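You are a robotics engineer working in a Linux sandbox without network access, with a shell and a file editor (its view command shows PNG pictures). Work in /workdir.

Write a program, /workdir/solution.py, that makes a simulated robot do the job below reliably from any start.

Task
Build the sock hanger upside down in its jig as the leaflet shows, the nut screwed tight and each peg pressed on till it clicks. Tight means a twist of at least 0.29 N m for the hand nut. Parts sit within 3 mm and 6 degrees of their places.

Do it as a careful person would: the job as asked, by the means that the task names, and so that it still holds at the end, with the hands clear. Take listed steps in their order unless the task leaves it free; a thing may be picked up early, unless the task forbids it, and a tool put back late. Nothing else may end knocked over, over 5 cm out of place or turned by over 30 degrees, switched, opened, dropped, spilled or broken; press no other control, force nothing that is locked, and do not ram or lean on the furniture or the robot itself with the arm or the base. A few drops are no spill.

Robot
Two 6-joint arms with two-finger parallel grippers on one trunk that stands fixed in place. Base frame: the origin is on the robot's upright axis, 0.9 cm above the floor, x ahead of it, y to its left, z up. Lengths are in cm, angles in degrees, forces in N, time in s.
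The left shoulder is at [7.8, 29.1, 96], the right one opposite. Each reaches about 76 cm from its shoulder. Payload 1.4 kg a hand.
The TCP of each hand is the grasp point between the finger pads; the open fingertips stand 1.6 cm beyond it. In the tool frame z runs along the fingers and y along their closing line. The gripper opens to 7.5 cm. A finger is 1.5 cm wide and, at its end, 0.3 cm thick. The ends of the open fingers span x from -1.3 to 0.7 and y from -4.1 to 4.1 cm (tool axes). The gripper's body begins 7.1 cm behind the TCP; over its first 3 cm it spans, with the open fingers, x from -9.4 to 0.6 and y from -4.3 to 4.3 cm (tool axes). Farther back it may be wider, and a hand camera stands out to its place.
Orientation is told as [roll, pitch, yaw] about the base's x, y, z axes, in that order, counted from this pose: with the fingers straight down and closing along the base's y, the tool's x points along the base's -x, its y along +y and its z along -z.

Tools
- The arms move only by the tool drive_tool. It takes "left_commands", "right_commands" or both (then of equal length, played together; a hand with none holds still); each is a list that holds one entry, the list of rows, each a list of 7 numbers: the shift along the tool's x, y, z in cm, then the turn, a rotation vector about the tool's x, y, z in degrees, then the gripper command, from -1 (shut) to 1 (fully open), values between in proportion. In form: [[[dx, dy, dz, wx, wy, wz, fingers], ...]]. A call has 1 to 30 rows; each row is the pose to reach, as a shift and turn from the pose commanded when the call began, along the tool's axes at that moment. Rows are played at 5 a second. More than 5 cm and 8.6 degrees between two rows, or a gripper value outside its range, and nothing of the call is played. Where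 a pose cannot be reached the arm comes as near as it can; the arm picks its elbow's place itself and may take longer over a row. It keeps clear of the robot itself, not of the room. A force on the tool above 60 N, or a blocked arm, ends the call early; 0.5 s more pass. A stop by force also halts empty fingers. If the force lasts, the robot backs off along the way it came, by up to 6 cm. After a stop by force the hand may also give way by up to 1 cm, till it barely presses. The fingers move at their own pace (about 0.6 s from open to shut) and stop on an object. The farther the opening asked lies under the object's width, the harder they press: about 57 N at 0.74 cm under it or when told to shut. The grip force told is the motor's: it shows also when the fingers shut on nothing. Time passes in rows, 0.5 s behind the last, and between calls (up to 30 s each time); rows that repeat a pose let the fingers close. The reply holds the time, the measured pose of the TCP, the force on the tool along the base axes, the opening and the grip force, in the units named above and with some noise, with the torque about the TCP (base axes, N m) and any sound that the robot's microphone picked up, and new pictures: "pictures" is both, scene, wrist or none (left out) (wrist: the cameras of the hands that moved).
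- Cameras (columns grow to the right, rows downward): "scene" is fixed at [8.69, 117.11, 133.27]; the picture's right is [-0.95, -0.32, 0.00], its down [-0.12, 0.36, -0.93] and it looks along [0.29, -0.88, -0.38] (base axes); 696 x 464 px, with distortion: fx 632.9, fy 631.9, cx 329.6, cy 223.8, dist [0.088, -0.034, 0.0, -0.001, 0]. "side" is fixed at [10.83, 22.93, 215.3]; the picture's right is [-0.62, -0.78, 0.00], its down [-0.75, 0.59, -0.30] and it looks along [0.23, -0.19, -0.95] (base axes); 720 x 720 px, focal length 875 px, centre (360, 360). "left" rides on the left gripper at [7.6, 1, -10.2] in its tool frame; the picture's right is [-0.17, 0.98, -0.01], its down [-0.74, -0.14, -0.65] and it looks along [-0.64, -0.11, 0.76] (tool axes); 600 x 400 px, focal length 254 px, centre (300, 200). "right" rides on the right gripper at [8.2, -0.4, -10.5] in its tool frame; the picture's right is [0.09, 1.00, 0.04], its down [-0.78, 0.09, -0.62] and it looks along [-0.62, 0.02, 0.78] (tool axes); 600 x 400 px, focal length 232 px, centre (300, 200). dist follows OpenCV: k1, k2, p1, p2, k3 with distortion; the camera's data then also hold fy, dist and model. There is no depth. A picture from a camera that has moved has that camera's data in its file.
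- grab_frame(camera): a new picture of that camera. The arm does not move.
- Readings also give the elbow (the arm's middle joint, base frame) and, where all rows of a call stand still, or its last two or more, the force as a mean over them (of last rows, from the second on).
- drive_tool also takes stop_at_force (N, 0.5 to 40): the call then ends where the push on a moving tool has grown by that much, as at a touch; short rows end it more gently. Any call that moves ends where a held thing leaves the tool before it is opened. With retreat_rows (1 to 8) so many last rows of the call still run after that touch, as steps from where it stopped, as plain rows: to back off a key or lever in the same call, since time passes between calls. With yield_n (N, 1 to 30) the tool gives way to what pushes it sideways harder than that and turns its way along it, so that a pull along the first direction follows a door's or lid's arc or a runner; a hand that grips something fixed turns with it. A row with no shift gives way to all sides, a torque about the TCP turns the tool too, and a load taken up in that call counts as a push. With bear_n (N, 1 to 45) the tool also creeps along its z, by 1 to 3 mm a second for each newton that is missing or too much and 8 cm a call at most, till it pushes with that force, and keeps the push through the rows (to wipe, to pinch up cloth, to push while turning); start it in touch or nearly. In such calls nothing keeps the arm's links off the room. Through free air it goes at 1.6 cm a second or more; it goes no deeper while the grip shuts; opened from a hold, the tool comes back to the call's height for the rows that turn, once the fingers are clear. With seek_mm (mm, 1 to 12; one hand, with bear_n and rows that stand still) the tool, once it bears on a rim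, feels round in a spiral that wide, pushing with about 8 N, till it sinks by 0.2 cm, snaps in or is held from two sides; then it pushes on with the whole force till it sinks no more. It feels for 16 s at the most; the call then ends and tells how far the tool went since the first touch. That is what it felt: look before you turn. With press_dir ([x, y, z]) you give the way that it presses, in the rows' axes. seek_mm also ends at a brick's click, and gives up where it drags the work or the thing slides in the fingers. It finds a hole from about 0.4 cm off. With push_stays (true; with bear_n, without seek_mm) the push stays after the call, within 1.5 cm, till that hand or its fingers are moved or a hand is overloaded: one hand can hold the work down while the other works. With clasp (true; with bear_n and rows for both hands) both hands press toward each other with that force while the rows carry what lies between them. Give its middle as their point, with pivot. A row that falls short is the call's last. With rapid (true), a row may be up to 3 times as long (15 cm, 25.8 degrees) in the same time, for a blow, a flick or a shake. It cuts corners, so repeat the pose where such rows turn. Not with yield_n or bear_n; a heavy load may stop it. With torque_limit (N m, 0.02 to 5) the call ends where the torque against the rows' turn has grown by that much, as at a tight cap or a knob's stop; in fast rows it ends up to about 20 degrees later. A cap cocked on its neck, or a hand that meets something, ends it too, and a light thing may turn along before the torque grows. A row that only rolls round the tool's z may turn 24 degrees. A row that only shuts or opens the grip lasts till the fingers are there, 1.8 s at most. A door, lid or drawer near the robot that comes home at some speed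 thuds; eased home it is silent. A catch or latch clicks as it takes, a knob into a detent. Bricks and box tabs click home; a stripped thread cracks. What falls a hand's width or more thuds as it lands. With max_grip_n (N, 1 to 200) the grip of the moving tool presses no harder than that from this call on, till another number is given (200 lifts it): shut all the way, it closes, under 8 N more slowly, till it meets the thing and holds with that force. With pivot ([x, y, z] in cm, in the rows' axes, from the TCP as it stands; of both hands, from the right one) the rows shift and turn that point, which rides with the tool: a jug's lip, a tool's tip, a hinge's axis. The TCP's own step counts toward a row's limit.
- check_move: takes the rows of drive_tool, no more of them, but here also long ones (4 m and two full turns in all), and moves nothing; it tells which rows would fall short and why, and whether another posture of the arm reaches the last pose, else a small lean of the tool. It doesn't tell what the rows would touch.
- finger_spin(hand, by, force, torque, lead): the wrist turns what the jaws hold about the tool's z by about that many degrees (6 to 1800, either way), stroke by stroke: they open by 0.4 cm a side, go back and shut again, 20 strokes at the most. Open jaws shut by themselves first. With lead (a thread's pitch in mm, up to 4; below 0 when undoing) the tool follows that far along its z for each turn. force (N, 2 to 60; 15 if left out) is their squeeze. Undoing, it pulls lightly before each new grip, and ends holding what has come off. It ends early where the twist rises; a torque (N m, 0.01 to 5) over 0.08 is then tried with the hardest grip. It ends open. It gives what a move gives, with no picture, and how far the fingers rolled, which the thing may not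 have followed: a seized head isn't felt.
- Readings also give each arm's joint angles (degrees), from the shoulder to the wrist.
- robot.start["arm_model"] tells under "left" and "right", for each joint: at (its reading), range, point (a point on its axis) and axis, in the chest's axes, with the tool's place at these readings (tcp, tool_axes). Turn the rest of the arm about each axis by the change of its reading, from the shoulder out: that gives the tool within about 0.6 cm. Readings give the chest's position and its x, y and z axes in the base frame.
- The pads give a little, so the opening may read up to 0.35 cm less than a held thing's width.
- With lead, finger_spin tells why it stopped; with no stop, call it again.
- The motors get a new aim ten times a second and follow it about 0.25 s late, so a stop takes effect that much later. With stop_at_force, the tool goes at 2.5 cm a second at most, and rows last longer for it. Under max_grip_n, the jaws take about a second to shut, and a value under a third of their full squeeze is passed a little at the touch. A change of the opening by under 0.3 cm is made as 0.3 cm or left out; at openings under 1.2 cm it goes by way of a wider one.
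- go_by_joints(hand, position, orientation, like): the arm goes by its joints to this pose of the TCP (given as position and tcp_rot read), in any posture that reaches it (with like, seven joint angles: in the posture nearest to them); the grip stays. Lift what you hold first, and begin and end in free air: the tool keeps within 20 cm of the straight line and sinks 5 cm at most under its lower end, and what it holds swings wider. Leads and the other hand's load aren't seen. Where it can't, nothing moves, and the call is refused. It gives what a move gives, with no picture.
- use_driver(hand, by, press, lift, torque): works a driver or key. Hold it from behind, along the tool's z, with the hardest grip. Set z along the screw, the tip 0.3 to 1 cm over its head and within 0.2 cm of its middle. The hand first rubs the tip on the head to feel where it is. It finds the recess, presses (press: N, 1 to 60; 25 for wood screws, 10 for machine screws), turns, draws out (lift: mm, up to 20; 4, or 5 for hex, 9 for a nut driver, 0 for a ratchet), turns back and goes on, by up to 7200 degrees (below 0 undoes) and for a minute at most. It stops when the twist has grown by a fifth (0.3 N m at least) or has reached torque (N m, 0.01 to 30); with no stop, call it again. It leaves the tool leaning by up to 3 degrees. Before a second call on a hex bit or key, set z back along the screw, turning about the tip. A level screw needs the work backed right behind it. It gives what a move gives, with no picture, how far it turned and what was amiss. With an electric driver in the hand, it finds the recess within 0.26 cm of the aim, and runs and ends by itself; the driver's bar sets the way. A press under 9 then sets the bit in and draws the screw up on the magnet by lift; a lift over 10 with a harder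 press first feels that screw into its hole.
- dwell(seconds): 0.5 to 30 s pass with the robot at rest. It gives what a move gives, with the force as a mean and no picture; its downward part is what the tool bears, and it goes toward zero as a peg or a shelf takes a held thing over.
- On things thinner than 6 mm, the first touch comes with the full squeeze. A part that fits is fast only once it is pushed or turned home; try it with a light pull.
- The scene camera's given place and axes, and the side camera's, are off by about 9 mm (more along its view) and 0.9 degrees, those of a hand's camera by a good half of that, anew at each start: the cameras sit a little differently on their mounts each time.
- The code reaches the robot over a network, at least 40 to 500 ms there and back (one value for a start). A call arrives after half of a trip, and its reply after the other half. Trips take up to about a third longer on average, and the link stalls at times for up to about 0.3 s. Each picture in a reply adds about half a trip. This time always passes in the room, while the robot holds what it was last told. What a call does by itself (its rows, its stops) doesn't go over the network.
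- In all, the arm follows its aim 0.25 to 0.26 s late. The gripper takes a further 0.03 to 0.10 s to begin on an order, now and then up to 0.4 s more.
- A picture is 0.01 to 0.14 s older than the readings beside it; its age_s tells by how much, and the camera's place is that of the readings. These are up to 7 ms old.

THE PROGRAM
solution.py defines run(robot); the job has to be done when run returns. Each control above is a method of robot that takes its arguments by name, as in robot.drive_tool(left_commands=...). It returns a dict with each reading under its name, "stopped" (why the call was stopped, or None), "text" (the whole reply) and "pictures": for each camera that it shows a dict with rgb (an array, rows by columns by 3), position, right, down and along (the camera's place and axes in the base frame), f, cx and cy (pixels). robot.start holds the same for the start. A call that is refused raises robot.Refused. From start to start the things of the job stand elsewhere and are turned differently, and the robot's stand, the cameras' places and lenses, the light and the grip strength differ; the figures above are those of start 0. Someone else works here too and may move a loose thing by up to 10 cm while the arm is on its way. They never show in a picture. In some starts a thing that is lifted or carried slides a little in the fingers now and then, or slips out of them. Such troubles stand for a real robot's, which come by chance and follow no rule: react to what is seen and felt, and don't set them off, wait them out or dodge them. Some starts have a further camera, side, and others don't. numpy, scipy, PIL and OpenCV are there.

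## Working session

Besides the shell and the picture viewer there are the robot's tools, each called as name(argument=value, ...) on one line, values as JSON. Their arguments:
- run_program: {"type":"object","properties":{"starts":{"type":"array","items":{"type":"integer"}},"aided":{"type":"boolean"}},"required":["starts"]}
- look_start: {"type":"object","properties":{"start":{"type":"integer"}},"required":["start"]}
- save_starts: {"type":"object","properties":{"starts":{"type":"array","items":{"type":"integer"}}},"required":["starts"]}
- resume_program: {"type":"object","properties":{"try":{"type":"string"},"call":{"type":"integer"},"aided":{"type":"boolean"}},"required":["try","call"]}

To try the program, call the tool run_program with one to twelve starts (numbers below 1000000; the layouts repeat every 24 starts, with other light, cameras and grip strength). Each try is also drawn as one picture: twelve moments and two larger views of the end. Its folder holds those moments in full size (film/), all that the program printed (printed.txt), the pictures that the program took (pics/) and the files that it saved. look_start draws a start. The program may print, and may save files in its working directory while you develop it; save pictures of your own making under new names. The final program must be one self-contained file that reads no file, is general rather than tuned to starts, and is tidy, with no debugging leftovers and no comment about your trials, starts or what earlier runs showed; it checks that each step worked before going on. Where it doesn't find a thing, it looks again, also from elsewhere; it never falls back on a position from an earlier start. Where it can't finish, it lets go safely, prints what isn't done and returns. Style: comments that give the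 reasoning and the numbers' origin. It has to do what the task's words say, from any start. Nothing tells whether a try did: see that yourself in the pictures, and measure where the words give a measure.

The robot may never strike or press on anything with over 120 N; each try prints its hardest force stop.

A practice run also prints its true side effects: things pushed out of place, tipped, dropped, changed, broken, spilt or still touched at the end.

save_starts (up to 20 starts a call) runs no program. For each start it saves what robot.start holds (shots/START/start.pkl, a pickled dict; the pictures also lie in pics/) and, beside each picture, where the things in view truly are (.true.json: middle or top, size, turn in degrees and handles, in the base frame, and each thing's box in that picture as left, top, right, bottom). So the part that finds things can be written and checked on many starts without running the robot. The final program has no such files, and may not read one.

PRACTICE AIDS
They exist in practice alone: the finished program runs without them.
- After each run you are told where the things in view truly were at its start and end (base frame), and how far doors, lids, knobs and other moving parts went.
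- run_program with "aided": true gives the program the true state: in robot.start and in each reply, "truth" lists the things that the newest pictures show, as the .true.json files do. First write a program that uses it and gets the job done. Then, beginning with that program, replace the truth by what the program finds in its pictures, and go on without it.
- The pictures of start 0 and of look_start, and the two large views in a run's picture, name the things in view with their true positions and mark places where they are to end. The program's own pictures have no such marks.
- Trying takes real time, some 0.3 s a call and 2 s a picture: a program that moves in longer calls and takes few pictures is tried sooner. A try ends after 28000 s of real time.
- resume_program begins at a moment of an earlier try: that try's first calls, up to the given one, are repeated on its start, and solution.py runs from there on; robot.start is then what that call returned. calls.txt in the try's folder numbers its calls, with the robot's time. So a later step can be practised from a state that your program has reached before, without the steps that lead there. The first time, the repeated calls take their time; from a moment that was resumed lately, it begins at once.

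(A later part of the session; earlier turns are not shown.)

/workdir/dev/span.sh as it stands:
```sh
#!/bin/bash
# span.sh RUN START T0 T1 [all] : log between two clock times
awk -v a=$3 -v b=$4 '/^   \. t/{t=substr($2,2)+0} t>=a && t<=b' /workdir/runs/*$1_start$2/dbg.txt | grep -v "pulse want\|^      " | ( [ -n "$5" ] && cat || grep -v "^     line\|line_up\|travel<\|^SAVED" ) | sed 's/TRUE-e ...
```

```bash
cd /workdir && cat src/60_plan.py
```

```text
# ---------------------------------------------------------------------------
# Planning. The arms reach far only with the fingers leaning outward, and a
# lying peg has to end upright, so one grip often can't take a part to its
# seat. Then the part is laid on a free spot and gripped anew, by either hand.
# ---------------------------------------------------------------------------

PAD = np.array([(x, 0, z) for z in np.arange(-0.5, 1.6, 0.1) for x in np.arange(0.5, -0.7 + 0.845 * (z - 1.58), -0.1)])
PAD_LENGTH = 2.6  # of a finger, level, as far as it comes down beside a part
SPARE = 1.3  # the fingers open this much wider than a part
# A lying peg's level frame (x toward its jaws, z up) in its own, where x is the side that is up.
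LYING = pose(axes=np.array([Z, -Y, X]).T)
ALL_ROUND = range(0, 360, 15)
# How the fingers may come down askew on a part: turned about the upright, and leaning sideways.
SKEWS = {kind: list(itertools.product(yaws, leans)) for kind, yaws, leans in (
    ("arm", range(-40, 41, 20), [0]), ("peg", range(-50, 51, 10), (-15, 0, 15)), ("disc", ALL_ROUND, [0]), ("nut", ALL_ROUND, [0]))}


class Grasp:
    """A tool pose in a part's frame, with the pads' patch between two heights centred on x.

    The pads turn the part till their closing line has only those of the part's axes in it that square names.
    """

    def __init__(self, x, low, high, yaw, tilt, width, cost, final=True, square=(1, 1, 0), frame=np.eye(4)):
        axes = tool_axes(yaw, tilt)
        pad = PAD @ axes.T
        lift = low - pad[:, 2].min() + 0.08
        middle = pad[pad[:, 2] + lift < high].mean(0)
        self.pinch, self.from_pinch = frame @ pose(X * x), pose((-middle[0], -middle[1], lift), axes)
        self.tool = self.pinch @ self.from_pinch
        self.width, self.final, self.square, self.along = width, final, square, yaw % 180 == 0
        self.cost = cost + 0.4 * ((tilt - 10) / 40)**2
        self.label = (x, low, yaw, tilt)  #DBG

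    def askew(self, kind, yaw, lean):
        """For fingers that come down askew: the tool's pose, the part's width between them, and the added cost.

        A long part swings round as they shut. Of leaning fingers, the lower one is to stand on the floor.
        """
        span, cost = self.width, 0.0
        if kind in ("arm", "peg") and (yaw or lean):
            span = (span + PAD_LENGTH * math.sin(abs(yaw) * RAD)) / math.cos(yaw * RAD)
            cost = (abs(yaw) / 12)**1.6 * (1 + (kind == "arm")) + abs(lean) / 4 if self.along else math.inf
        lift = max((span + SPARE + 0.6) / 2 * math.sin(abs(lean) * RAD) - 0.35, 0)
        return self.pinch @ pose(Z * lift, turn(Z * yaw) @ turn(X * lean)) @ self.from_pinch, span, cost


def grasps_for(kind):
    tilts = (-32, -24, -12, 0, 12, 24, 34, 44)
    if kind == "arm":
        body = [Grasp(x, 0.22, ARM_HEIGHT, yaw, tilt, 2 * ARM_HALF_WIDTH, cost + 0.3 * (yaw != 0), abs(x) < 3, Y)
                for x, cost in ((-2.4, 0), (0.6, 0.7), (-4.2, 1.5), (3.6, 1.5)) for yaw in (0, 180) for tilt in tilts]
        return body + [Grasp(ARM_STUDS["yellow"], ARM_HEIGHT + 0.15, ARM_HEIGHT + STUD_HEIGHT, yaw, tilt, 2 * STUD_RADIUS, 6, False)
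                       for yaw in (-120, -90, -60, 60, 90, 120) for tilt in (20, 32, 44)]
    if kind == "peg":
        across = [Grasp(x, low, 0.6, yaw, tilt, 2 * PEG_RADIUS, cost, low < -0.3 and x > 2.5, frame=LYING)
                  for x, low, cost in ((2.85, -0.47, 0), (3.7, -0.42, 1.0), (0.8, -0.55, 2.0), (2.6, 0.15, 6.0))
                  for yaw in (0, 180) for tilt in tilts + (-38, 48)]
        return across + [Grasp(PEG_LENGTH / 2, -0.32, 0.4, yaw + off, tilt, PEG_LENGTH, 3 + abs(off) / 5, False, (1, 1, 1), LYING)
                         for yaw in (90, -90) for off in (0, -15, 15) for tilt in (-20, 0, 20, 34, 44)]
    width, high = (2 * DISC_RADIUS, DISC_HEIGHT) if kind == "disc" else (2 * NUT_RADIUS, 1.3)
    return [Grasp(0, 0.2 if kind == "disc" else 0.3, high, 0, tilt, width, 0) for tilt in tilts]


GRASPS = {kind: grasps_for(kind) for kind in PARTS}


@functools.lru_cache
def approaches(kind):
    """The tool poses, widths and costs of Grasp.askew, as tables by skew and grasp."""
    table = [[grasp.askew(kind, *skew) for grasp in GRASPS[kind]] for skew in SKEWS[kind]]
    return [np.array([[entry[k] for entry in row] for row in table]) for k in range(3)]


def bearing(part):
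    """The frame that a loose part's grasps refer to: its own, but a peg's roll is left out."""
    if part.kind != "peg":
        return part.pose
    along = part.pose[:3, 2]
    level = unit(np.cross(along, Z))
    return pose(part.position, np.array([np.cross(level, along), level, along]).T)


# One carry: a hand grips a part and takes it to the tool pose end, on a seat, or on the table if seat is None.
Leg = collections.namedtuple("Leg", "cost hand part grasp skew end seat")


class Seat:
    """A part's place on the thing that carries it."""

    def __init__(self, base, frame):
        self.base, self.frame, self.part = base, frame, None
        self.fast = self.tried = False  # whether the part is home for good, and whether that has been tried

    def pose(self, scale):
        return self.base.pose @ pose(self.frame[:3, 3] * scale, self.frame[:3, :3])


class Planner:
    REGRIP = 4.0  # the cost of laying a part down on the way

    def __init__(self, place):
        self.place = place
        self.mistrust = collections.Counter()  # added costs of what has failed lately

    def free_table(self, things):
        """A map, in centimetres with the robot in its middle, of the room to these things and the known ground's rim."""
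        free = np.zeros((240, 240), np.uint8)
        cv2.fillConvexPoly(free, cv2.convexHull(np.int32(self.place.ground + 120.5)), 1)
        free = cv2.dilate(free, np.ones((3, 3), np.uint8))
        for thing in things:
            for corners in thing.shape.corners:
                cv2.fillConvexPoly(free, cv2.convexHull(np.int32(apply(thing.pose, corners * self.place.scale)[:, :2] + 120.5)), 0)
        return cv2.distanceTransform(free, cv2.DIST_L2, 5).T

    def spots(self, part):
        """Poses on the bare table, with their costs."""
        place = self.place
        free = self.free_table(thing for thing in place.things if thing is not part)
        rest = {"peg": turn(Y * 3) @ LYING[:3, :3].T}.get(part.kind, np.eye(3))
        grid = np.array(list(itertools.product(range(20, 70, 4), range(-68, 69, 4))))
        frames, costs = [], []
        for yaw in range(0, 360, 30):
            axes = turn(Z * yaw) @ rest
            points = CLOUDS[part.kind] * place.scale @ axes.T
            origins = grid - points[:, :2].mean(0)
            cells = np.int32(origins[:, None] + points[:, :2] + 120.5)
            for origin, room in zip(origins, free[cells[..., 0], cells[..., 1]].min(1)):
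                if room > 1.9:
                    frames.append(pose((*origin, place.table - points[:, 2].min()), axes))
                    costs.append(4 / min(room, 7))
        return frames, costs

    def cost_of(self, hand, tool, gaps, obstacles, slack=2):
        """The cost of coming down on a pose from above with the first gap between the fingers, and of the others there."""
        worst = 0.0
        for rise, gap in [(0, gap) for gap in gaps] + [(1.5, gaps[0]), (3.5, gaps[0])]:
            links = hand.model.links_for(nudged(tool, Z * rise))
            if joint_room(hand.model.joints_for(links)) < slack:
                return math.inf
            worst = max(worst, self.place.cost_at(hand, links, min(gap, hand.OPEN), obstacles))
            if worst >= CLASH:
                return math.inf
        return worst

    def spot_for(self, hand):
        """A pose of the tool that lays the held part on the table, however it sits in the fingers."""
        part = hand.held
        frames, costs = self.spots(part)
        grip = inverse(part.frame)
        if part.kind == "peg":  # any side of it may be up
            grip = pose(axes=turn(-Z * heading(-grip[:3, 2]))) @ grip
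        tools = np.reshape(frames, (-1, 4, 4)) @ grip
        room = joint_room(hand.model.links_for(tools))
        order = np.argsort(costs + 6 / np.clip(room, 0.01, 25) + norm(tools[:, :3, 3] - part.position) / 40)[:40]
        totals = [self.cost_of(hand, tools[k], [hand.gap + SPARE], self.place.obstacles(hand)) + rank / 20 for rank, k in enumerate(order)]
        return tools[order[np.argmin(totals)]]

    def roofed(self, part, ghosts):
        """Whether a part would catch on the hanger if it were lifted straight up."""
        place = self.place
        above = place.cloud(part) * (1, 1, 0) + Z * place.hub.position[2]
        return any(thing.shape.distances(apply(inverse(thing.pose), above) / place.scale, 1).min() < 0.3
                   for thing in (*place.things, *ghosts) if thing.mounted)

    def plan(self, part, seats, relays, ghosts=(), direct=True):
        """The first leg of the cheapest way to one of the seats, or None.

        Costs start as reach alone; the costly check for room is made only for what lies on the best way so far.
        """
        place, kind = self.place, part.kind
        grasps, skews = GRASPS[kind], SKEWS[kind]
        grips = list(itertools.product(place.hands, grasps))
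        lying = nudged(bearing(part), Z * max(place.table - place.cloud(part)[:, 2].min(), 0))  # whatever the estimate's error
        goals = [(seat, seat.pose(place.scale) @ pose(axes=turn(Z * yaw))) for seat in seats for yaw in ((0,) if kind == "arm" else ALL_ROUND)]
        spots, spot_costs = self.spots(part) if relays else ([], [])
        # One row for each skew at the start, then for each goal, then for each spot; one column for each grip.
        starts, spans, tolls = approaches(kind)
        ends = np.array([frame for _, frame in goals] + spots)[:, None] @ np.array([grasp.tool for grasp in grasps])
        tools = np.concatenate([lying @ starts, ends])
        is_start, is_goal, is_spot = np.split(np.arange(len(tools)), (len(skews), len(skews) + len(goals)))
        links = np.concatenate([hand.model.links_for(tools) for hand in place.hands], 1)
        room = joint_room(links)
        costs = np.where(room < 2, np.inf, 6 / np.clip(room, 2, 25) + 1.5 * ramp(np.abs(links[..., 4]), 45, 80))
        costs += [(grasp.cost + self.mistrust[hand, grasp]) / 2 for hand, grasp in grips]
        costs[is_start] += np.tile(tolls, 2) + 10 * self.roofed(part, ghosts)
        costs[is_goal] += [0 if grasp.final else np.inf for _, grasp in grips]
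        costs[is_spot] += np.reshape(spot_costs, (-1, 1))
        unchecked, haste = np.ones(costs.shape, bool), 0.5
        for _ in range(2500):
            # The longer the search, the more it favours what it has checked already.
            way = self.cheapest(costs + unchecked * haste, is_start, is_goal, is_spot, direct)
            if way is None:
                return None
            fresh = [step for step in way if unchecked[step]]
            if not fresh:
                (start, grip), (end, _) = way[:2]
                hand, grasp = grips[grip]
                total = sum(costs[step] for step in way) + self.REGRIP * (len(way) / 2 - 1)
                seat = goals[end - len(skews)][0] if len(way) == 2 else None
                return Leg(total, hand, part, grasp, skews[start], tools[end, grip % len(grasps)], seat)
            for row, grip in fresh:
                hand, grasp = grips[grip]
                span = spans[row, grip % len(grasps)] if row in is_start else grasp.width
                obstacles = place.obstacles(hand, part) + ([] if row in is_goal else list(ghosts))
                gaps = span * place.scale + SPARE, grasp.width * place.scale
                costs[row, grip] += self.cost_of(hand, tools[row, grip % len(grasps)], gaps, obstacles)
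                unchecked[row, grip] = False
                if costs[row, grip] == math.inf:
                    break
            else:
                haste += 0.05
        return None

    def cheapest(self, costs, starts, goals, spots, direct):
        """The cheapest chain of (row, grip) pairs from a start to a goal, with up to three regrips."""
        grips = np.arange(costs.shape[1])
        first, last = starts[costs[starts].argmin(0)], goals[costs[goals].argmin(0)]
        to_go, stages, best, way = costs[last, grips], [], math.inf, None
        for regrips in range(4 if len(spots) else 1):
            if regrips:
                onward = costs[spots] + to_go
                via = costs[spots] + onward.min(1)[:, None] + self.REGRIP
                to_go = via.min(0)
                stages.insert(0, (via.argmin(0), onward.argmin(1)))
            totals = costs[first, grips] + to_go
            if totals.min() < best and (regrips or direct):
                best, grip = totals.min(), totals.argmin()
                way = [(first[grip], grip)]
                for spot_of, grip_of in stages:
                    spot = spot_of[grip]
                    way += [(spots[spot], grip), (spots[spot], grip_of[spot])]
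                    grip = grip_of[spot]
                way.append((last[grip], grip))
        return way

    def shifts_for(self, part, seats):
        """The ways along which a part could be slid, each with the cost of going on from where it ends."""
        place, lying, cloud = self.place, part.frame, self.place.cloud(part)
        ground, floor = self.free_table(()), cloud[:, 2].min() - place.table
        for yaw in range(0, 360, 30):
            way = turn(Z * yaw)[:, 0]
            length = next((length for length in range(1, 8) if ground[tuple(np.int32(cloud.mean(0) + way * length + 120.5)[:2])] < 2
                           or place.heights(cloud + way * length, ("jig", "board", "leaflet", *PARTS), part).max() > floor + 0.5), 8) - 1
            if length > 2:
                part.frame = nudged(lying, way * length)
                leg, reach = self.plan(part, seats, True), min(norm(part.position - mount) for mount in MOUNT.values())
                part.frame = lying
                endwise = np.ptp(cloud @ way) / (2 * part.shape.radius)  # pushed so, a long part slips aside
                yield (leg.cost if leg else 45) / 3 + reach / 2 + 4 * endwise, yaw, way * length

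    def stroke_for(self, part, seats):
        """A stroke of the shut fingertips that rakes a part in: a hand, the tool's pose at its start, and the shift.

        They needn't close level, so the tool may roll its camera aside and lean farther out. They come down
        behind the part if they reach that far, or else on its back.
        """
        place, options = self.place, []
        cloud, middle = place.cloud(part), place.middle(part)
        for (onward, yaw, shift), hand, beyond in itertools.product(self.shifts_for(part, seats), place.hands, (4.2, 2.4, 0.5, -1.0)):
            way = unit(shift)
            spot = middle - way * beyond
            on_back = place.heights(spot[None], PARTS)[0] > 0
            if beyond < 0 and not on_back:
                continue
            floor = max(place.heights(spot[None], ("jig", "board", *PARTS))[0] + place.table, middle[2] - 0.3)
            for swivel, tilt, roll in itertools.product(range(-45, 46, 15), (0, 20, 35, 44, 50, 56, 62), range(-100, 101, 25)):
                axes = tool_axes(heading(spot - MOUNT[hand.side]) + swivel, tilt) @ turn(Z * roll)
                tool = pose((*spot[:2], floor) - min(SHUT_TIP @ axes.T, key=lambda corner: corner[2]), axes)
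                room = joint_room(hand.model.links_for(np.array([tool, nudged(tool, shift)]))).min()
                if room > 0:
                    cost = onward + self.mistrust[part, yaw] + 5 * on_back + abs(beyond - 0.5) / 2 + tilt / 40 + 8 / np.clip(room, 2, 25)
                    options.append((cost, hand, tool, shift + way * 1.5 * (not on_back), yaw))
        best = math.inf, None
        for cost, hand, tool, shift, yaw in sorted(options, key=lambda option: option[0]):
            for share in (0, 1, 0.5):
                if cost < best[0]:
                    cost += self.cost_of(hand, nudged(tool, shift * share + Z * 0.1), [0], place.obstacles(hand, part), 0) / 2
            if cost < best[0]:
                best = cost, hand, tool, shift, yaw
        if best[1] is None:
            return None
        self.mistrust[part, best[4]] += 1.5
        dbg("RAKE", part.material, middle, "cost %.1f" % best[0], best[1].side, "tip", apply(best[2], Z * 1.58) - middle, "shift", best[3], best[1].model.links_for(best[2]).round())  #DBG
        return best[1:4]
```

```bash
cd /workdir && cat src/65_handling.py src/68_fasten.py
```

```text
# ---------------------------------------------------------------------------
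# Handling: picking a part up, laying it down, and getting it onto its pin
# ---------------------------------------------------------------------------

# How far the pin, screw or stud that a part goes onto stands above the part's seat.
PIN_TOPS = {"arm": PIN_HEIGHT, "disc": SCREW_HEIGHT - ARM_HEIGHT, "nut": SCREW_HEIGHT - ARM_HEIGHT - DISC_HEIGHT,
            "peg": STUD_HEIGHT}


class Handler(Finder):
    def hole(self, part):
        """The mouth of a part's hole, in its own frame."""
        return X * ARM_HOLE * self.scale * (part.kind == "arm")

    def pick(self, leg):
        hand, part, grasp = leg.hand, leg.part, leg.grasp
        dbg("PICK", part.kind, part.material, hand.side, grasp.label, leg.skew, part.position, "cost %.1f" % leg.cost, "seat" if leg.seat else "relay")  #DBG

        approach, span, _ = grasp.askew(part.kind, *leg.skew)

        def tool(rise):
            return nudged(bearing(part) @ approach, Z * rise)

        planned = tool(0)
        self.travel(hand, hand.model.links_for(tool(3.5)), span * self.scale + SPARE, picture=True)
        picture = hand.picture()
        self.track(hand, picture, hand.fingers, 30)
        self.scan(hand, picture)
        moved = inverse(planned) @ tool(0)
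        if part not in self.things or norm(moved[:3, 3]) > 1.2 or norm(turn_of(moved[:3, :3])) > 15:
            raise Setback(f"the {part.kind} is not where it was")
        for _ in range(4):
            hand.move(tool(1.5), picture=True)
            self.estimator.loosen(part, doubt((0.1, 0.1, 0.02), 1))
            self.look(hand, [part])
            if norm((hand.model.pose - tool(0))[:2, 3]) < 0.35:
                break
        else:
            raise Setback(f"the hand does not get over the {part.kind}")
        if leg.skew[1] or hand.model.links[2] < -42 and part.kind != "arm":
            self.scoop(hand, part, grasp, tool(0))
        else:
            hand.move(tool(0))
            hand.settle(tool(0), within=0.12)
            self.shut(hand, part, grasp, tool(0))
        self.take(hand, part, grasp)
        hand.move(nudged(hand.model.pose, Z * 3.5), picture=True)
        self.check_hold(hand)
        dbg("  lifted gap", hand.gap, truth_of(part, self.scale))  #DBG

    def scoop(self, hand, part, grasp, tool):
        """Shut the fingers with their tips bearing lightly on the floor: for a leaning grip, or a stretched, unsteady arm."""
        hand.follow([hand.model.links_for(tool), hand.model.links_for(nudged(tool, -Z * 0.6)) + hand.push_offset(tool[:3, 3], -Z * 2)])
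        dbg("    scoop err", hand.model.pose[:3, 3] - tool[:3, 3])  #DBG
        for opening in np.arange(hand.gap - 1, grasp.width, -1.2):
            hand.grip(opening)
        dbg("    scoop err", hand.model.pose[:3, 3] - tool[:3, 3])  #DBG
        self.shut(hand, part, grasp, hand.model.pose)

    def shut(self, hand, part, grasp, tool):
        """Shut the fingers on a part, if they have got to their pose, and check that it is between them."""
        dbg("    at grasp err", hand.model.pose[:3, 3] - tool[:3, 3], truth_of(part, self.scale))  #DBG
        if norm((hand.model.pose - tool)[:3, 3]) > 0.55:
            raise Setback(f"the fingers do not get around the {part.kind}")
        hand.grip(0)
        if not max(0.2, grasp.width * self.scale - 0.75) < hand.gap < grasp.width * self.scale + 0.3:
            dbg("  gap", hand.gap)  #DBG
            hand.grip(max(hand.gap, grasp.width * self.scale) + SPARE)
            raise Setback(f"the fingers have missed the {part.kind}")

    def take(self, hand, part, grasp):
        """From now on the part rides with the hand, squared up and centred between its fingers."""
        pinch = grasp.pinch[:3, 3]
        frame = inverse(hand.model.pose) @ part.pose @ pose(pinch)
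        frame = nudged(frame, -Y * frame[1, 3], swing(frame[:3, :3] @ (frame[1, :3] * grasp.square), Y))
        part.frame, part.holder, part.mounted, hand.held = frame @ pose(-pinch), hand.model, False, part
        self.estimator.put(part, doubt((0.15, 0.07, 0.15), (2, 4, 2)))

    def check_hold(self, hand):
        """Find the held part in the fingers anew: it may have slid, or slipped out."""
        part, picture = hand.held, hand.picture()
        if hand.gap < 0.2:
            raise Setback(f"the {part.kind} is not in the fingers")
        if part.kind == "peg" and hand.gap < 3:  # the pads have rolled it till its sides or its jaws' backs lie flat on them
            along = part.frame[:3, 2]
            side = unit(np.cross(Y, along))
            frames = [pose(part.frame[:3, 3], np.array([x, np.cross(along, x), along]).T) for x in (side, np.cross(along, side))]
            merits = []
            for part.frame in frames:
                merits.append(self.fit(hand, picture, part).merit)
            part.frame = frames[np.argmax(merits)]
        for slide in (0.05, 0.3, 0.8):
            self.estimator.loosen(part, doubt((slide, 0.02, slide), (0.5, 2 + 10 * slide, 0.5)))
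            if self.track(hand, picture, part):
                return
        raise Setback(f"the {part.kind} sits oddly in the fingers")

    def let_go(self, hand, seat=None):
        """Take the push off, open the fingers and rise clear; the part stays where it is, or settles on its seat."""
        part = hand.held
        hand.relax()
        part.frame, part.holder, hand.held = part.pose, None, None
        self.estimator.put(part, doubt(0.2, 3))
        if seat:
            goal = seat.pose(self.scale)
            axes = goal[:3, :3] if part.kind == "arm" else turn(swing(part.pose[:3, 2], Z)) @ part.pose[:3, :3]
            # A nut that is not yet screwed on, or a peg that has not clicked, stands about 6 mm high.
            part.frame, part.mounted, seat.part = pose(goal[:3, 3] + Z * 0.6 * (not seat.fast), axes), True, part
            slack = doubt((0.05, 0.05, 0.05 if seat.fast else 0.3), (0.5, 0.5, 5 if part.kind == "peg" else 1))
            self.estimator.put(part, slack, seat.base)
        hand.grip(hand.gap + SPARE)
        hand.move(nudged(hand.model.pose, Z * 3.5), picture=True)

    def lay_down(self, hand, tool):
        """Put the held part down with the tool at this pose, after a look that the spot is still free."""
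        part = hand.held
        self.travel(hand, hand.model.links_for(nudged(tool, Z * 3.5)), picture=True)
        self.scan(hand, hand.picture())
        cloud = apply(tool @ part.frame, CLOUDS[part.kind] * self.scale)
        if self.heights(cloud, PARTS).any():
            raise Setback("something lies on the spot")
        tool = nudged(tool, Z * (self.table - cloud[:, 2].min()))
        hand.move(tool)
        hand.settle(tool, within=0.15, tries=1)
        self.let_go(hand)
        middle = self.middle(part)
        part.frame, slack = self.resting(part.kind, middle, heading(part.pose[:3, 2 if part.kind == "peg" else 0]), part)
        self.estimator.put(part, slack, self.jig)
        part.trust = 0.5
        self.scan(hand, hand.picture())
        dbg("  laid", part in self.things, truth_of(part, self.scale))  #DBG

    def rake(self, part, seats):
        """Slide a part along with the shut fingertips, and find it anew; tells whether there was a way to."""
        stroke, before = self.planner.stroke_for(part, seats), self.middle(part)
        if stroke is None:
            return False
        hand, tool, shift = stroke
        self.travel(hand, hand.model.links_for(nudged(tool, Z * 3.5)), 0, picture=True)
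        self.scan(hand, hand.picture())
        if part not in self.things or norm(self.middle(part) - before) > 1.2:
            raise Setback(f"the {part.kind} is not where it was")
        tool = nudged(tool, self.middle(part) - before)
        hand.settle(nudged(tool, Z * 0.8), within=0.2)
        press = hand.push_offset(apply(tool, SHUT_TIP.mean(0)), -Z * 3)
        path = [hand.model.links_for(nudged(tool, shift * share)) for share in np.linspace(0, 1, 14)]
        hand.follow(path[:1] + [links + press for links in path] + [hand.model.links_for(nudged(tool, shift + Z * 3.5))], picture=True)
        dbg("  RAKED", truth_of(part, self.scale), "yaw before", heading(part.pose[:3, 2 * (part.kind == "peg")]))  #DBG
        part.frame = nudged(part.frame, shift)
        self.lose(part)
        self.scan(hand, hand.picture())
        return True

    def over_seat(self, leg, rise):
        """The tool's pose that holds the part upright, this high over its seat."""
        goal = leg.seat.pose(self.scale)
        if leg.part.kind != "arm":  # a round part goes on at the heading that was planned for the tool
            axes = (leg.end @ leg.part.frame)[:3, :3]
            goal = pose(goal[:3, 3], turn(swing(axes[:, 2], goal[:3, 2])) @ axes)
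        return nudged(goal, Z * rise) @ inverse(leg.part.frame)

    def miss(self, part, seat):
        return apply(part.pose, self.hole(part)) - apply(seat.pose(self.scale), self.hole(part))

    def rattle(self, amount):
        """The hanger sits loosely in its jig, so it may have shifted as a whole."""
        self.estimator.loosen_together([thing for thing in self.things if thing.mounted], self.hub.position,
                                       amount**2 * doubt((0.02, 0.02, 0.01), (0.05, 0.05, 0.3)))

    def sight(self, leg):
        """How far the held part's hole is from its seat, by one picture of both."""
        hand, part, base = leg.hand, leg.part, leg.seat.base
        self.estimator.loosen(part, doubt((0.03, 0.02, 0.03), (0.3, 0.7, 0.3)))
        self.estimator.loosen(base, doubt((0.01, 0.01, 0.005), (0.03, 0.03, 0.1)))
        self.rattle(1)
        picture = hand.picture()
        if not self.track(hand, picture, part, 1):
            self.check_hold(hand)
        for thing in self.things:
            if thing.mounted:
                self.track(hand, picture, thing, 1 if thing is base else 5)
        return self.miss(part, leg.seat)

    def thread(self, leg):
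        """Get the held part's hole over its pin, which leaves less than a millimetre of room.

        The part is set down on the pin's top in small hops. Resting there, its height is known, so one picture
        tells the miss in both level directions. Each landing that fails rules out a spot, so the aim moves on.
        """
        hand, part = leg.hand, leg.part
        top = PIN_TOPS[part.kind] * self.scale
        # From how far off the hole finds the pin, the dips that hint at that and prove it, and the push that it
        # takes. A peg's socket begins with a funnel and then grips; the camera sees it from the side.
        catch, doubtful, sure, push = (0.15, -0.55, 0.13, 6) if part.kind == "peg" else (0.065, 0.06, 0.22, 3)
        self.travel(hand, hand.model.links_for(self.over_seat(leg, top + 2.2)), picture=True)
        hand.heard_snap = False
        self.check_hold(hand)
        self.look(hand, [self.jig])
        self.rattle(2)
        miss = self.sight(leg)
        spots = level_grid((0, 0), 0.6, 0.025).reshape(-1, 3)[:, :2]
        untried, aim, slide, levels, bias = np.ones(len(spots)), np.zeros(2), np.zeros(2), [], np.zeros(3)
        for _ in range(5):
            for _ in range(3):
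                hand.move(nudged(self.over_seat(leg, top + 0.6), bias), picture=True)
                miss = self.sight(leg)
                dbg("  hover", miss, truth_of(part, self.scale))  #DBG
                if norm((miss - bias)[:2]) < 0.4 and miss[2] < top + 1.2:
                    break
            for _ in range(6):
                hole = apply(part.frame, self.hole(part))
                target = apply(leg.seat.pose(self.scale), self.hole(part)) + bias + (*(aim - slide), top)
                hand.line_up(hole, target, catch / 2)
                hand.land(hole, target)
                hand.sink(hole, 2, 0.4, 2)
                miss = self.sight(leg)
                dbg("  land", miss, "want", bias + (*aim, top), truth_of(part, self.scale))  #DBG
                if doubtful < top + bias[2] - miss[2] < sure + 0.08 and norm(miss[:2]) < 0.45:  # see whether it goes on
                    hand.sink(hole, push, 0.4, 2.5)
                    miss = self.sight(leg)
                    dbg("  sink", miss, truth_of(part, self.scale))  #DBG
                if hand.heard_snap or top + bias[2] - miss[2] > sure and norm(miss[:2]) < 0.5:
                    return
                if norm(miss[:2]) > 0.7 or not -0.4 < miss[2] - top < 0.7:
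                    break
                ray = unit(target - hand.model.camera[:3, 3])
                spread = 0.2**2 * np.outer(ray, ray) + np.diag([0.05, 0.05, 0.08])**2  # a picture tells little of range
                gain = spread[2] / spread[2, 2]
                levels.append(miss[2] - top)
                landed = (miss - gain * levels[-1])[:2]
                slide = np.clip(slide + 0.4 * (landed - aim), -0.2, 0.2)
                bias, spread = gain * max(np.median(levels[-4:]), -0.05), (spread - np.outer(gain, spread[2]))[:2, :2]
                untried *= 1 - 0.8 * ramp(norm(spots - landed), 1.4 * catch, 0.6 * catch)
                chance = untried * np.exp(-np.sqrt((spots @ np.linalg.inv(spread) * spots).sum(1)))
                aim = spots[ndimage.gaussian_filter(chance.reshape(49, 49), 26 * catch).argmax()]
                if angle_between(part.pose[:3, 2], Z) > 3.5:
                    break
            hand.move(nudged(hand.model.pose, Z * (top + 1 - self.miss(part, leg.seat)[2])))
        raise Setback(f"the {part.kind} did not find its pin")

    def lower(self, leg):
        """Slide an arm or the disc down its pin. An arm that rests on the hub's ribs is rubbed across till it drops between them."""
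        height = self.miss(leg.part, leg.seat)[2]
        for rub in (2.5, 3.5, 4.5, 5):
            if height < 0.35:
                return
            leg.hand.sink(apply(leg.part.frame, self.hole(leg.part)), 1.5, min(height, 0.8), 2, rub * (leg.part.kind == "arm"))
            height = self.sight(leg)[2]
            dbg("  lower", self.miss(leg.part, leg.seat), truth_of(leg.part, self.scale))  #DBG
        if height > 0.9:
            raise Setback(f"the {leg.part.kind} does not go down")



# ---------------------------------------------------------------------------
# Fastening: the nut's thread and the pegs' snaps
# ---------------------------------------------------------------------------

class Fastener(Handler):
    # The nut runs down at under 0.05 N m. Once it is down, the twist grows by 0.02 N m a degree and the
    # thread bears over 1.4 N m, so TIGHT is well above the 0.29 N m that are asked and well below harm.
    SNUG, TIGHT = 0.2, 0.5

    def grips_on(self, seat, low, high, width):
        """The ways to grip a round part on its seat: a hand, a grasp, and its longest clockwise run of yaws."""
        grips, middle = [], seat.pose(self.scale)[:3, 3]
        for hand, tilt in itertools.product(self.hands, (0, 12, 24, 34, 42)):
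            grasp, runs = Grasp(0, low, high, 0, tilt, width, 0), [[]]
            for yaw in range(180, -180, -7):
                tool = pose(middle, turn(Z * yaw)) @ grasp.tool
                links = hand.model.links_for(np.array([tool, nudged(tool, Z * 4.5)]))
                if joint_room(links).min() > 4 and self.cost_at(hand, links[0], width + SPARE, self.obstacles(hand, seat.part)) < 3:
                    runs[-1].append(yaw)
                else:
                    runs.append([])
            if any(runs):
                grips.append((hand, grasp, max(runs, key=len)))
        if not grips:
            raise Setback(f"no hand reaches the {seat.part.kind}")
        return grips

    def watch(self, hand, seat):
        """See how far down a part on its seat has come; tells whether it showed."""
        self.estimator.loosen(seat.part, doubt((0.02, 0.02, 0.15), 0.2))
        self.rattle(3)
        return self.look(hand, [self.jig, self.hub, seat.base, seat.part])[-1]

    def close_on(self, hand, part, grasp, yaw):
        tool = pose(part.position, turn(Z * yaw)) @ grasp.tool
        hand.settle(tool, within=0.16, tries=4)
        self.shut(hand, part, grasp, tool)

    def tighten(self, seat):
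        """Screw the nut down stroke by stroke. The tool has to lean to reach it, so it swings about the screw."""
        nut, snug = seat.part, False
        hand, grasp, yaws = max(self.grips_on(seat, 0.4, 1.3, 2 * NUT_RADIUS), key=lambda grip: len(grip[2]) - 8 * grip[1].cost)
        opening = grasp.width * self.scale + 1.5 * SPARE
        dbg("TIGHTEN", hand.side, grasp.label, yaws[0], yaws[-1])  #DBG

        def path(angles, rise):
            return [hand.model.links_for(pose(nut.position + Z * rise, turn(Z * yaw)) @ grasp.tool) for yaw in angles]

        self.travel(hand, path(yaws, 3.5)[0], opening, picture=True)
        for _ in range(3600 // (7 * len(yaws))):  # the thread is under six turns long
            seen = self.watch(hand, seat)
            dbg("  stroke", seen, snug, self.miss(nut, seat), truth_of(nut, self.scale))  #DBG
            self.close_on(hand, nut, grasp, yaws[0])
            # A stop takes effect late, so the last stroke is a slow one.
            angles = np.arange(yaws[0], yaws[:8][-1], -1.8) if snug else yaws
            stopped = hand.turn_till(path(angles, -0.1), self.TIGHT if snug else self.SNUG)
            hand.relax()
            hand.grip(opening)
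            if stopped and snug:
                hand.move(nudged(hand.model.pose, Z * 3.5), picture=True)
                self.watch(hand, seat)
                dbg("  TIGHT", self.miss(nut, seat), truth_of(nut, self.scale))  #DBG
                return self.miss(nut, seat)[2] < 0.4
            snug, reached = stopped, heading(np.cross(hand.model.pose[:3, 1], Z))
            hand.follow(path([yaw for yaw in yaws[:0:-1] if yaw > reached] + yaws[:1], 0.2), picture=True)
        return False

    def click(self, hand, peg, leans=(0,)):
        """Press a peg that stands on its stud, harder each time, till it snaps home; tells whether it did."""
        joints, start, foot = hand.model.joints, hand.model.pose, peg.position
        # Push fits take up to 38 N, and about four fifths of the commanded force get past the joints' friction.
        offsets = [hand.strongest_push(foot, force, leans) for force in np.geomspace(9, 50, 16)]
        with contextlib.suppress(Setback):
            for offset in offsets:
                if offset is None or hand.heard_snap or norm((hand.model.pose - start)[:3, 3]) > 3.5:
                    break
                hand.play([joints + offset])
                dbg("  press %.0f" % (np.geomspace(9, 50, 16)[[o is offset for o in offsets].index(True)]), hand.reply[hand.side + "_force"], (hand.model.pose - start)[:3, 3], hand.heard_snap)  #DBG
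        return hand.heard_snap

    def press_home(self, seat):
        """A level tool presses with only 20 N; for more, grip the peg anew from above, with the fingertips on its socket."""
        peg = seat.part
        hand, grasp, yaws = min(self.grips_on(seat, 1.5, 4.2, 2 * PEG_RADIUS), key=lambda grip: grip[1].cost + 1 / len(grip[2]))
        yaw, opening = yaws[len(yaws) // 2], grasp.width * self.scale + 2 * SPARE
        dbg("PRESS", hand.side, grasp.label, yaws[0], yaws[-1])  #DBG

        def tool(rise):  # a loose peg may lean on its stud
            return pose(peg.position, turn(swing(Z, peg.pose[:3, 2])) @ turn(Z * yaw)) @ pose(Z * rise) @ grasp.tool

        self.travel(hand, hand.model.links_for(tool(5.5)), opening, picture=True)
        self.watch(hand, seat)
        hand.settle(tool(4.5), within=0.3)
        hand.settle(tool(0), within=0.16)
        self.shut(hand, peg, grasp, tool(0))
        if angle_between(peg.pose[:3, 2], Z) > 4:
            peg.frame = pose(peg.position, turn(swing(peg.pose[:3, 2], Z)) @ peg.pose[:3, :3])
            hand.move(tool(0))
        hand.heard_snap = False
        self.click(hand, peg, range(0, 25, 3))
        hand.relax()
        hand.grip(opening)
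        hand.move(nudged(hand.model.pose, Z * 5.5), picture=True)
        return self.watch(hand, seat) and self.miss(peg, seat)[2] < 0.1 or hand.heard_snap
```

```bash
cd /workdir && cat src/70_job.py src/90_dbg.py
```

```text
# ---------------------------------------------------------------------------
# The job, in the leaflet's order: the arms on the hub's pins, the disc, the
# nut, yellow pegs on the inner studs, blue ones on the outer, red on the nut
# ---------------------------------------------------------------------------

class Job(Fastener):
    def __init__(self, robot):
        super().__init__(robot)
        self.planner, self.seats, self.troubles = Planner(self), {}, (Setback, robot.Refused)

    def seats_for(self, material, built):
        """The leaflet's places for the parts of a colour, on what has been built so far."""
        if material == "teal":
            places = [(self.hub, pose(axes=turn(Z * 90 * k)) @ pose(X * (PIN_RADIUS - ARM_HOLE))) for k in range(4)]
        elif material == "orange":
            places = [(self.hub, pose(Z * ARM_HEIGHT))]
        elif material == "dark":
            places = [(built["orange"][0].part, pose(Z * DISC_HEIGHT))]
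        elif material == "red":
            places = [(built["dark"][0].part, pose(Z * NUT_HEIGHT))]
        else:
            places = [(arm.part, pose((ARM_STUDS[material], 0, ARM_HEIGHT))) for arm in built["teal"]]
        return [Seat(*place) for place in places]

    def confirm(self, hand, seat):
        """Check that a part shows on its seat, from other sides too if need be. If not, it is loose again, or lost."""
        part, picture = seat.part, hand.picture()
        for attempt in range(4):
            if attempt:
                hand, picture = self.inspect(self.middle(part))
            for thing in (self.jig, seat.base):
                self.track(hand, picture, thing)
            there, free = (self.fit(hand, picture, part, doubt(slack, 8 * slack)) for slack in (0, 0.4))
            shift = norm(apply(free.pose, self.hole(part)) - apply(there.start, self.hole(part)))
            moved = free.support > 0.7 and free.merit > there.merit + 0.12
            askew = moved and shift > (0.7 if part.kind == "peg" else 0.4)
            dbg("  CONFIRM", "%.2f/%.2f %.2f/%.2f shift %.2f" % (there.support, free.support, there.merit, free.merit, shift), truth_of(part, self.scale))  #DBG
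            if askew and attempt:
                break
            if moved and not askew:
                part.frame = free.pose
                self.estimator.put(part, doubt(0.2, 3), seat.base)
            if not askew and self.track(hand, picture, part) or part.kind == "peg" and seat.fast:
                return
        seat.part, seat.fast, part.mounted = None, False, False
        if askew:
            part.frame = free.pose
            self.estimator.put(part, doubt(0.2, 3), seat.base)
        else:
            self.lose(part)
        raise Setback(f"the {part.kind} did not stay on its seat")

    def mount(self, leg):
        hand, part, seat = leg.hand, leg.part, leg.seat
        self.thread(leg)
        if part.kind == "peg":
            seat.fast = self.click(hand, part)
            if not seat.fast:
                hand.relax()
                if norm(self.sight(leg)[:2]) > 0.5:
                    raise Setback("the peg has slipped off its stud")
        elif part.kind != "nut":
            self.lower(leg)
            seat.fast = True
        self.let_go(hand, seat)
        self.confirm(hand, seat)

    def carry(self, leg):
        self.planner.mistrust[leg.hand, leg.grasp] += 2  # it stays only if the leg fails
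        self.pick(leg)
        if leg.seat:
            self.mount(leg)
            self.planner.mistrust.clear()
        else:
            self.lay_down(leg.hand, leg.end)
            self.planner.mistrust[leg.hand, leg.grasp] -= 2

    def make_ready(self):
        """Fetch a part that is out of reach, or that the finished hanger would keep the fingers from; tells whether none is left."""
        built, ghosts = {}, []
        for material, (kind, count) in KIT.items():
            self.gather(material, count)
            seats = built[material] = self.seats_for(material, built)
            for seat in seats:
                seat.part = Thing(kind, SHAPES[kind], material, seat.pose(self.scale))
                seat.part.mounted = True
                ghosts.append(seat.part)
            for part in self.loose(material) if kind != "arm" else ():
                later = self.planner.plan(part, seats, True, ghosts)
                hemmed_in = not later or later.cost > 8 and norm(part.position - self.jig.position) < 22
                now = hemmed_in and self.planner.plan(part, seats, True, direct=False)
                if hemmed_in: dbg("CLEAR?", material, part.position, later and round(later.cost, 1), now and round(now.cost, 1))  #DBG
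                if now and (not later or later.cost > now.cost + 1):
                    self.carry(now)
                    return False
                if not later and not self.planner.plan(part, seats, False) and self.rake(part, seats):
                    return False
        return True

    def advance(self, material, seats):
        """Take a loose part of a colour one step toward one of these seats."""
        self.gather(material, len(seats), 1)
        parts = self.loose(material)
        # Far seats first: the hand has to reach over the near ones.
        for seat in sorted(seats, key=lambda seat: -norm(seat.pose(self.scale)[:2, 3])):
            for relays, limit in ((False, 9), (True, math.inf)):
                legs = [self.planner.plan(part, [seat], relays) for part in parts]
                legs = [leg for leg in legs if leg and leg.cost < limit]
                if legs:
                    self.carry(min(legs, key=lambda leg: leg.cost))
                    return
        if not any(self.rake(part, seats) for part in parts):
            raise Setback(f"no {material} {KIT[material][0]} is in sight and in reach")

    def fill(self, material):
        """Take the next step with the parts of a colour; tells whether they are all fast on their seats."""
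        seats = self.seats.setdefault(material, self.seats_for(material, self.seats))
        for seat in seats:
            if seat.part and not seat.fast:
                if seat.tried:
                    self.confirm(self.inspect(seat.part.position)[0], seat)
                seat.tried = True
                seat.fast = self.tighten(seat) if seat.part.kind == "nut" else self.press_home(seat)
                break
        else:
            if not all(seat.part for seat in seats):
                self.advance(material, [seat for seat in seats if seat.part is None])
        checkpoint(self, material + str(sum(bool(seat.part) + bool(seat.fast) for seat in seats) / 2))  #DBG
        return all(seat.fast for seat in seats)

    def recover(self):
        """Lift the hands out of trouble, and lay down what they still hold."""
        for hand in self.hands:
            if not hand.parked:
                hand.relax()
                if not hand.held and hand.opening < hand.gap + 0.1:
                    hand.grip(hand.gap + SPARE)
                hand.move(nudged(hand.model.pose, Z * np.clip(self.table + 20 - hand.model.pose[2, 3], 0, 3.5)))
            if hand.held and hand.gap < 0.2:
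                self.lose(hand.held)
                hand.held = None
            elif hand.held:
                self.lay_down(hand, self.planner.spot_for(hand))

    def persist(self, step, *arguments):
        """Repeat a step till it tells that it is done; after a setback, get clear first."""
        setback = None
        for _ in range(40):
            try:
                if setback:
                    self.recover()
                setback = None
                if step(*arguments):
                    return
            except self.troubles as trouble:
                setback = trouble
                dbg("SETBACK", setback); DBG["setbacks"] += 1; assert DBG["setbacks"] < DBG["most"]  #DBG
        raise setback or Setback("it makes no headway")

    def build(self):
        for step in (self.survey, self.take_stock, self.make_ready):
            self.persist(step)
        for material in KIT:
            self.persist(self.fill, material)

    def withdraw(self):
        """Put down what is still held, and park both hands clear of the work."""
        self.recover()
        for hand in self.hands:
            if not hand.parked:
                self.travel(hand, hand.park)
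        return True

    def undone(self):
        counts = {material: count - sum(seat.fast for seat in self.seats.get(material, ())) for material, (_, count) in KIT.items()}
        return ", ".join(f"{count} {material} {KIT[material][0]}(s)" for material, count in counts.items() if count)


def run(robot):
    job = Job(robot)
    try:
        job.build()
        print("The sock hanger is built: the nut is tight and every peg is home.")
    except job.troubles as trouble:
        print(f"Stopped, as {trouble}. Not fixed in place: {job.undone()}.")
    with contextlib.suppress(*job.troubles):
        job.persist(job.withdraw)
    flush_pic()  #DBG
def draw_fit(im, fit, k, org=(0, 0)):
    if not hasattr(fit, 'dbg'): return
    pixels, normals, misses, left, found, trust, hits = fit.dbg
    if len(pixels) != len(fit.border): return
    for p, n, m, l, h, b in zip(pixels, normals, misses, left, hits, fit.border):
        q = (p + n * (m - l) + .5 - org) * k - .5
        cv2.circle(im, (int(q[0] * 8), int(q[1] * 8)), 6 if k < 2.5 else 9, ((0, 255, 0) if b else (255, 255, 0)) if h else ((0, 0, 255) if b else (255, 0, 255)), -1, cv2.LINE_AA, 3)


def crop_fit(fit, size=400, more=()):
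    pic = fit.picture
    px = fit.dbg[0] if hasattr(fit, 'dbg') else pic.project(fit.thing.position[None])[0]
    c = (px.min(0) + px.max(0)) / 2; r = max((px.max(0) - px.min(0)).max() / 2 + 8, 25)
    k = size / (2 * r); org = c - r + .5
    M = np.array([[k, 0, (.5 - org[0]) * k - .5], [0, k, (.5 - org[1]) * k - .5]])
    im = cv2.warpAffine(np.clip(pic.rgb[..., ::-1], 0, 255).astype(np.uint8), M, (size, size), flags=cv2.INTER_CUBIC)
    for f in (fit, *more): draw_fit(im, f, k, org)
    return im




import os, pickle, time, sys
np.set_printoptions(precision=2, suppress=True, linewidth=250, legacy="1.25")
DBG = dict(calls=-2, pic=None, n=0, im=None, on=True, truth=None, clock=0., setbacks=0, most=7)


def dbg(*a):
    if DBG['on']: print(*a, file=open('dbg.txt', 'a'))


def log_call(hand, r):
    DBG['calls'] += 1; DBG['truth'] = r.get('truth'); DBG['clock'] = r['clock']
    ex = [l for l in r['text'].split('\n') if l.strip() and not l.startswith(('left_', 'right_', 'chest', 'clock', 'left joints allow', 'right joints allow', 'pictures', 'picture'))]
    f = sys._getframe(2); names = []
    while f and len(names) < 4: names.append(f.f_code.co_name); f = f.f_back
    if hasattr(hand, 'aim'):
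        dbg('   .', 't%.1f' % r['clock'], hand.side[0], '<'.join(n for n in names if n not in ('play', 'follow')), hand.model.pose[:3, 3], 'lag', (hand.aim - hand.model.joints).round(1), 'F', r[hand.side + '_force'], 'gap', hand.gap, r['stopped'] or '', ex or '')


def flush_pic():
    if DBG['im'] is not None:
        os.makedirs('v', exist_ok=True); cv2.imwrite('v/%03d.jpg' % DBG['n'], DBG['im'], [cv2.IMWRITE_JPEG_QUALITY, 88])


def log_fit(hand, picture, fit):
    if not DBG['on']: return
    if DBG['pic'] is not picture:
        flush_pic(); DBG['pic'] = picture; DBG['n'] += 1
        DBG['im'] = cv2.resize(np.clip(picture.rgb[..., ::-1], 0, 255).astype(np.uint8), None, fx=2, fy=2, interpolation=cv2.INTER_CUBIC)
    if fit is not None and fit.outline > 15:
        draw_fit(DBG['im'], fit, 2)
        dbg('      v%d' % DBG['n'], fit.thing.kind, fit.thing.material, 'sup %.2f out %.0f shown %.2f sur %.1f' % (fit.support, fit.outline, fit.shown, fit.surprise), fit.change)


NAMES = dict(arm='hanger arm', disc='clamp disc', nut='hand nut', peg='swivel peg', hub='hanger hub', board='pin board')
MIDS = dict(arm=1.02, disc=0.41, nut=1.27, peg=2.68, hub=-1.63, board=0.8)


def truth_of(thing, scale, frame=None):
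    if not DBG['truth'] or thing.kind not in NAMES: return ''
    frame = thing.pose if frame is None else frame
    c = apply(frame, Z * MIDS[thing.kind] * scale)
    L = [t for t in DBG['truth'] if t['name'] == NAMES[thing.kind]]
    if not L: return ''
    t = min(L, key=lambda t: norm(t['centre'] - c))
    return 'TRUE-est %s tilt %s/%.0f yaw %s/%.0f foot %s' % (t['centre'] - c, t['tilt'], angle_between(frame[:3, 2], Z), t['yaw'], heading(frame[:3, 0]), t['foot_top_z'])


def log_lead(hand, went, step):
    if DBG['on']: print(hand.side, *np.concatenate([hand.model.joints, hand.aim - hand.model.joints, went, step]).round(2), file=open('lead.txt', 'a'))


def checkpoint(W, name, *more):
    rb = W.hands[0].robot
    if not DBG['on']: return
    for h in W.hands: h.robot = None
    tr, W.troubles = W.troubles, None
    import types
    m = sys.modules.setdefault(Thing.__module__, types.ModuleType(Thing.__module__))
    for k, v in globals().items():
        if isinstance(v, type) and v.__module__ == Thing.__module__: setattr(m, k, v)
    pickle.dump((W, *more), open(name + '.pkl', 'wb')); dbg("SAVED", name, "clock", DBG["clock"])
    for h in W.hands: h.robot = rb
    W.troubles = tr


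def restore(robot, path):
    import types
    m = sys.modules.setdefault(Thing.__module__, types.ModuleType(Thing.__module__))
    for k, v in globals().items():
        if isinstance(v, type) and v.__module__ == Thing.__module__: setattr(m, k, v)
    W, *more = pickle.load(open(path, 'rb'))
    for h in W.hands: h.robot = robot; h.__dict__.setdefault('heard_snap', False)
    W.troubles = (Setback, robot.Refused) if robot else (Setback,); W.planner.mistrust = collections.Counter()
    for m, seats in W.seats.items():
        for s in seats: s.__dict__.setdefault('fast', bool(s.part) and m in ('teal', 'orange')); s.__dict__.setdefault('tried', False)
    return (W, *more)
```

```bash
cd /workdir && ls runs/027_start1/ && python dev/brief.py 027 1; python dev/brief.py 027 12; dev/span.sh 027 1 371 379 all | cut -c1-220; grep -n "peg" runs/027_start1/*.txt | grep -v dbg.txt | head -20
```

```text
blue1.0.pkl
blue1.5.pkl
blue2.0.pkl
calls.txt
dbg.txt
film
film.png
lead.txt
pics
printed.txt
solution.py
stock.pkl
teal0.0.pkl
teal1.0.pkl
teal2.0.pkl
v
yellow1.0.pkl
yellow1.5.pkl
yellow2.0.pkl
  66 STOCK 1.054 
  66 v198  teal l x-2.4 y180 t12 s0/0 (47,7) c15.4 relay |T
  98 v203  teal r x-2.4 y0 t34 s-20/0 (55,16) c6.3 seat |hlC
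 138 v212  teal l x-0.8 y-120 t44 s0/0 (66,12) c17.5 relay |T
 174 v217  teal r x-2.4 y0 t44 s0/0 (44,8) c1.9 seat |hllwC
 228 v230  yellow r x2.9 y180 t44 s0/0 (45,-33) c1.7 seat |hlslshhlsls(32)C
 312 v248  yellow r x2.9 y0 t-32 s0/0 (55,-36) c2.5 seat |hlsC
 355 v259  PRESS right (0, 1.5, 0, 34) 61 -2 |
 377 v261  blue r x2.9 y180 t12 s0/0 (46,-50) c2.8 seat |hls(28)C
 416 v271  blue r x2.9 y0 t-24 s20/0 (49,-56) c4.1 seat |hlsC
 463 v282  PRESS left (0, 1.5, 0, 42) -2 -51 |(35)
  72 STOCK 1.051 
  72 v197  teal l x-2.4 y180 t24 s0/0 (57,37) c11.5 relay |T
  96 v202  teal l x-2.4 y0 t44 s0/0 (52,32) c2.8 seat |h !the arm sits oddly in the fingers
 138 v212 !something lies on the spot
 153 v214  teal l x-2.4 y180 t-24 s0/0 (43,37) c3.2 seat |hlC
 195 v223  teal l x-2.4 y0 t44 s0/0 (56,36) c1.9 seat | !the arm sits oddly in the fingers
 228 v233  teal l x-2.4 y0 t34 s0/0 (60,32) c1.5 seat |hlC
 256 v242  yellow l x3.7 y180 t24 s10/0 (52,-17) c8.3 seat |hls(13)C
 312 v253  yellow r x2.9 y0 t0 s-30/0 (32,-24) c8.0 seat |hls(16)C
 358 v263  blue l x2.9 y0 t24 s0/0 (34,12) c7.3 relay | !something lies on the spot
 397 v269  blue l x2.9 y0 t34 s0/0 (54,28) c9.0 relay |T
 418 v274  blue l x2.9 y0 t-12 s0/0 (56,29) c1.8 seat |h !the peg sits oddly in the fingers
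 461 v285  blue l x2.9 y0 t-24 s0/0 (56,26) c1.5 seat |hhlsC
 503 v298  PRESS left (0, 1.5, 0, 42) 5 -37 |(25)
 529 v300  blue r x2.9 y180 t0 s0/0 (43,-13) c10.9 relay |T
 557 v305  blue r x2.9 y0 t-12 s0/0 (56,-34) c1.8 seat |hl(16)C
 . t371.6 r click<press_home<fill [54.68 -3.4 86.67] lag [-0.1 8.3 4.8 12.1 1. 0.4] F [-0.1, 0.5, 19.2] gap 1.13 
 press 22 [-0.1, 0.5, 19.2] [-0.56 -0.24 -0.98] False
 . t372.6 r click<press_home<fill [55.07 -3.21 87.03] lag [-0.1 9.3 6.2 14.2 1.2 0.3] F [1.9, 0.9, 2.7] gap 1.13 stopped in row 1 (right hand): the force on the tool passed its limit at 60 N
 . t373.4 r resync<relax<press_home<fill [55.12 -3.22 87.08] lag [0. 0.2 -0.2 0.2 0. -0. ] F [0.5, 0.4, 1.5] gap 1.13 ['stops so far: 1, the hardest at 60 N']
 . t374.1 r relax<press_home<fill [55.18 -3.25 87.11] lag [0.1 -0.4 0. -0.2 -0. -0. ] F [-0.5, 0.6, -0.2] gap 1.13 ['stops so far: 1, the hardest at 60 N']
 . t375.3 r grip<press_home<fill [55.18 -3.24 87.11] lag [0.1 -0.4 0. -0.3 -0. -0. ] F [0.5, 1.4, -0.4] gap 4.33 ['stops so far: 1, the hardest at 60 N']
 . t377.1 r move<press_home [55.33 -3.25 92.16] lag [-0.3 1. -0.9 1.5 0.1 -0. ] F [-12.8, -5.8, -3.4] gap 4.33 ['stops so far: 1, the hardest at 60 N']
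SAVED yellow2.0 clock 377.1
PICK peg blue right (2.85, -0.47, 180, 12) (0, 0) [46.24 -50.49 75.25] cost 2.8 seat
```

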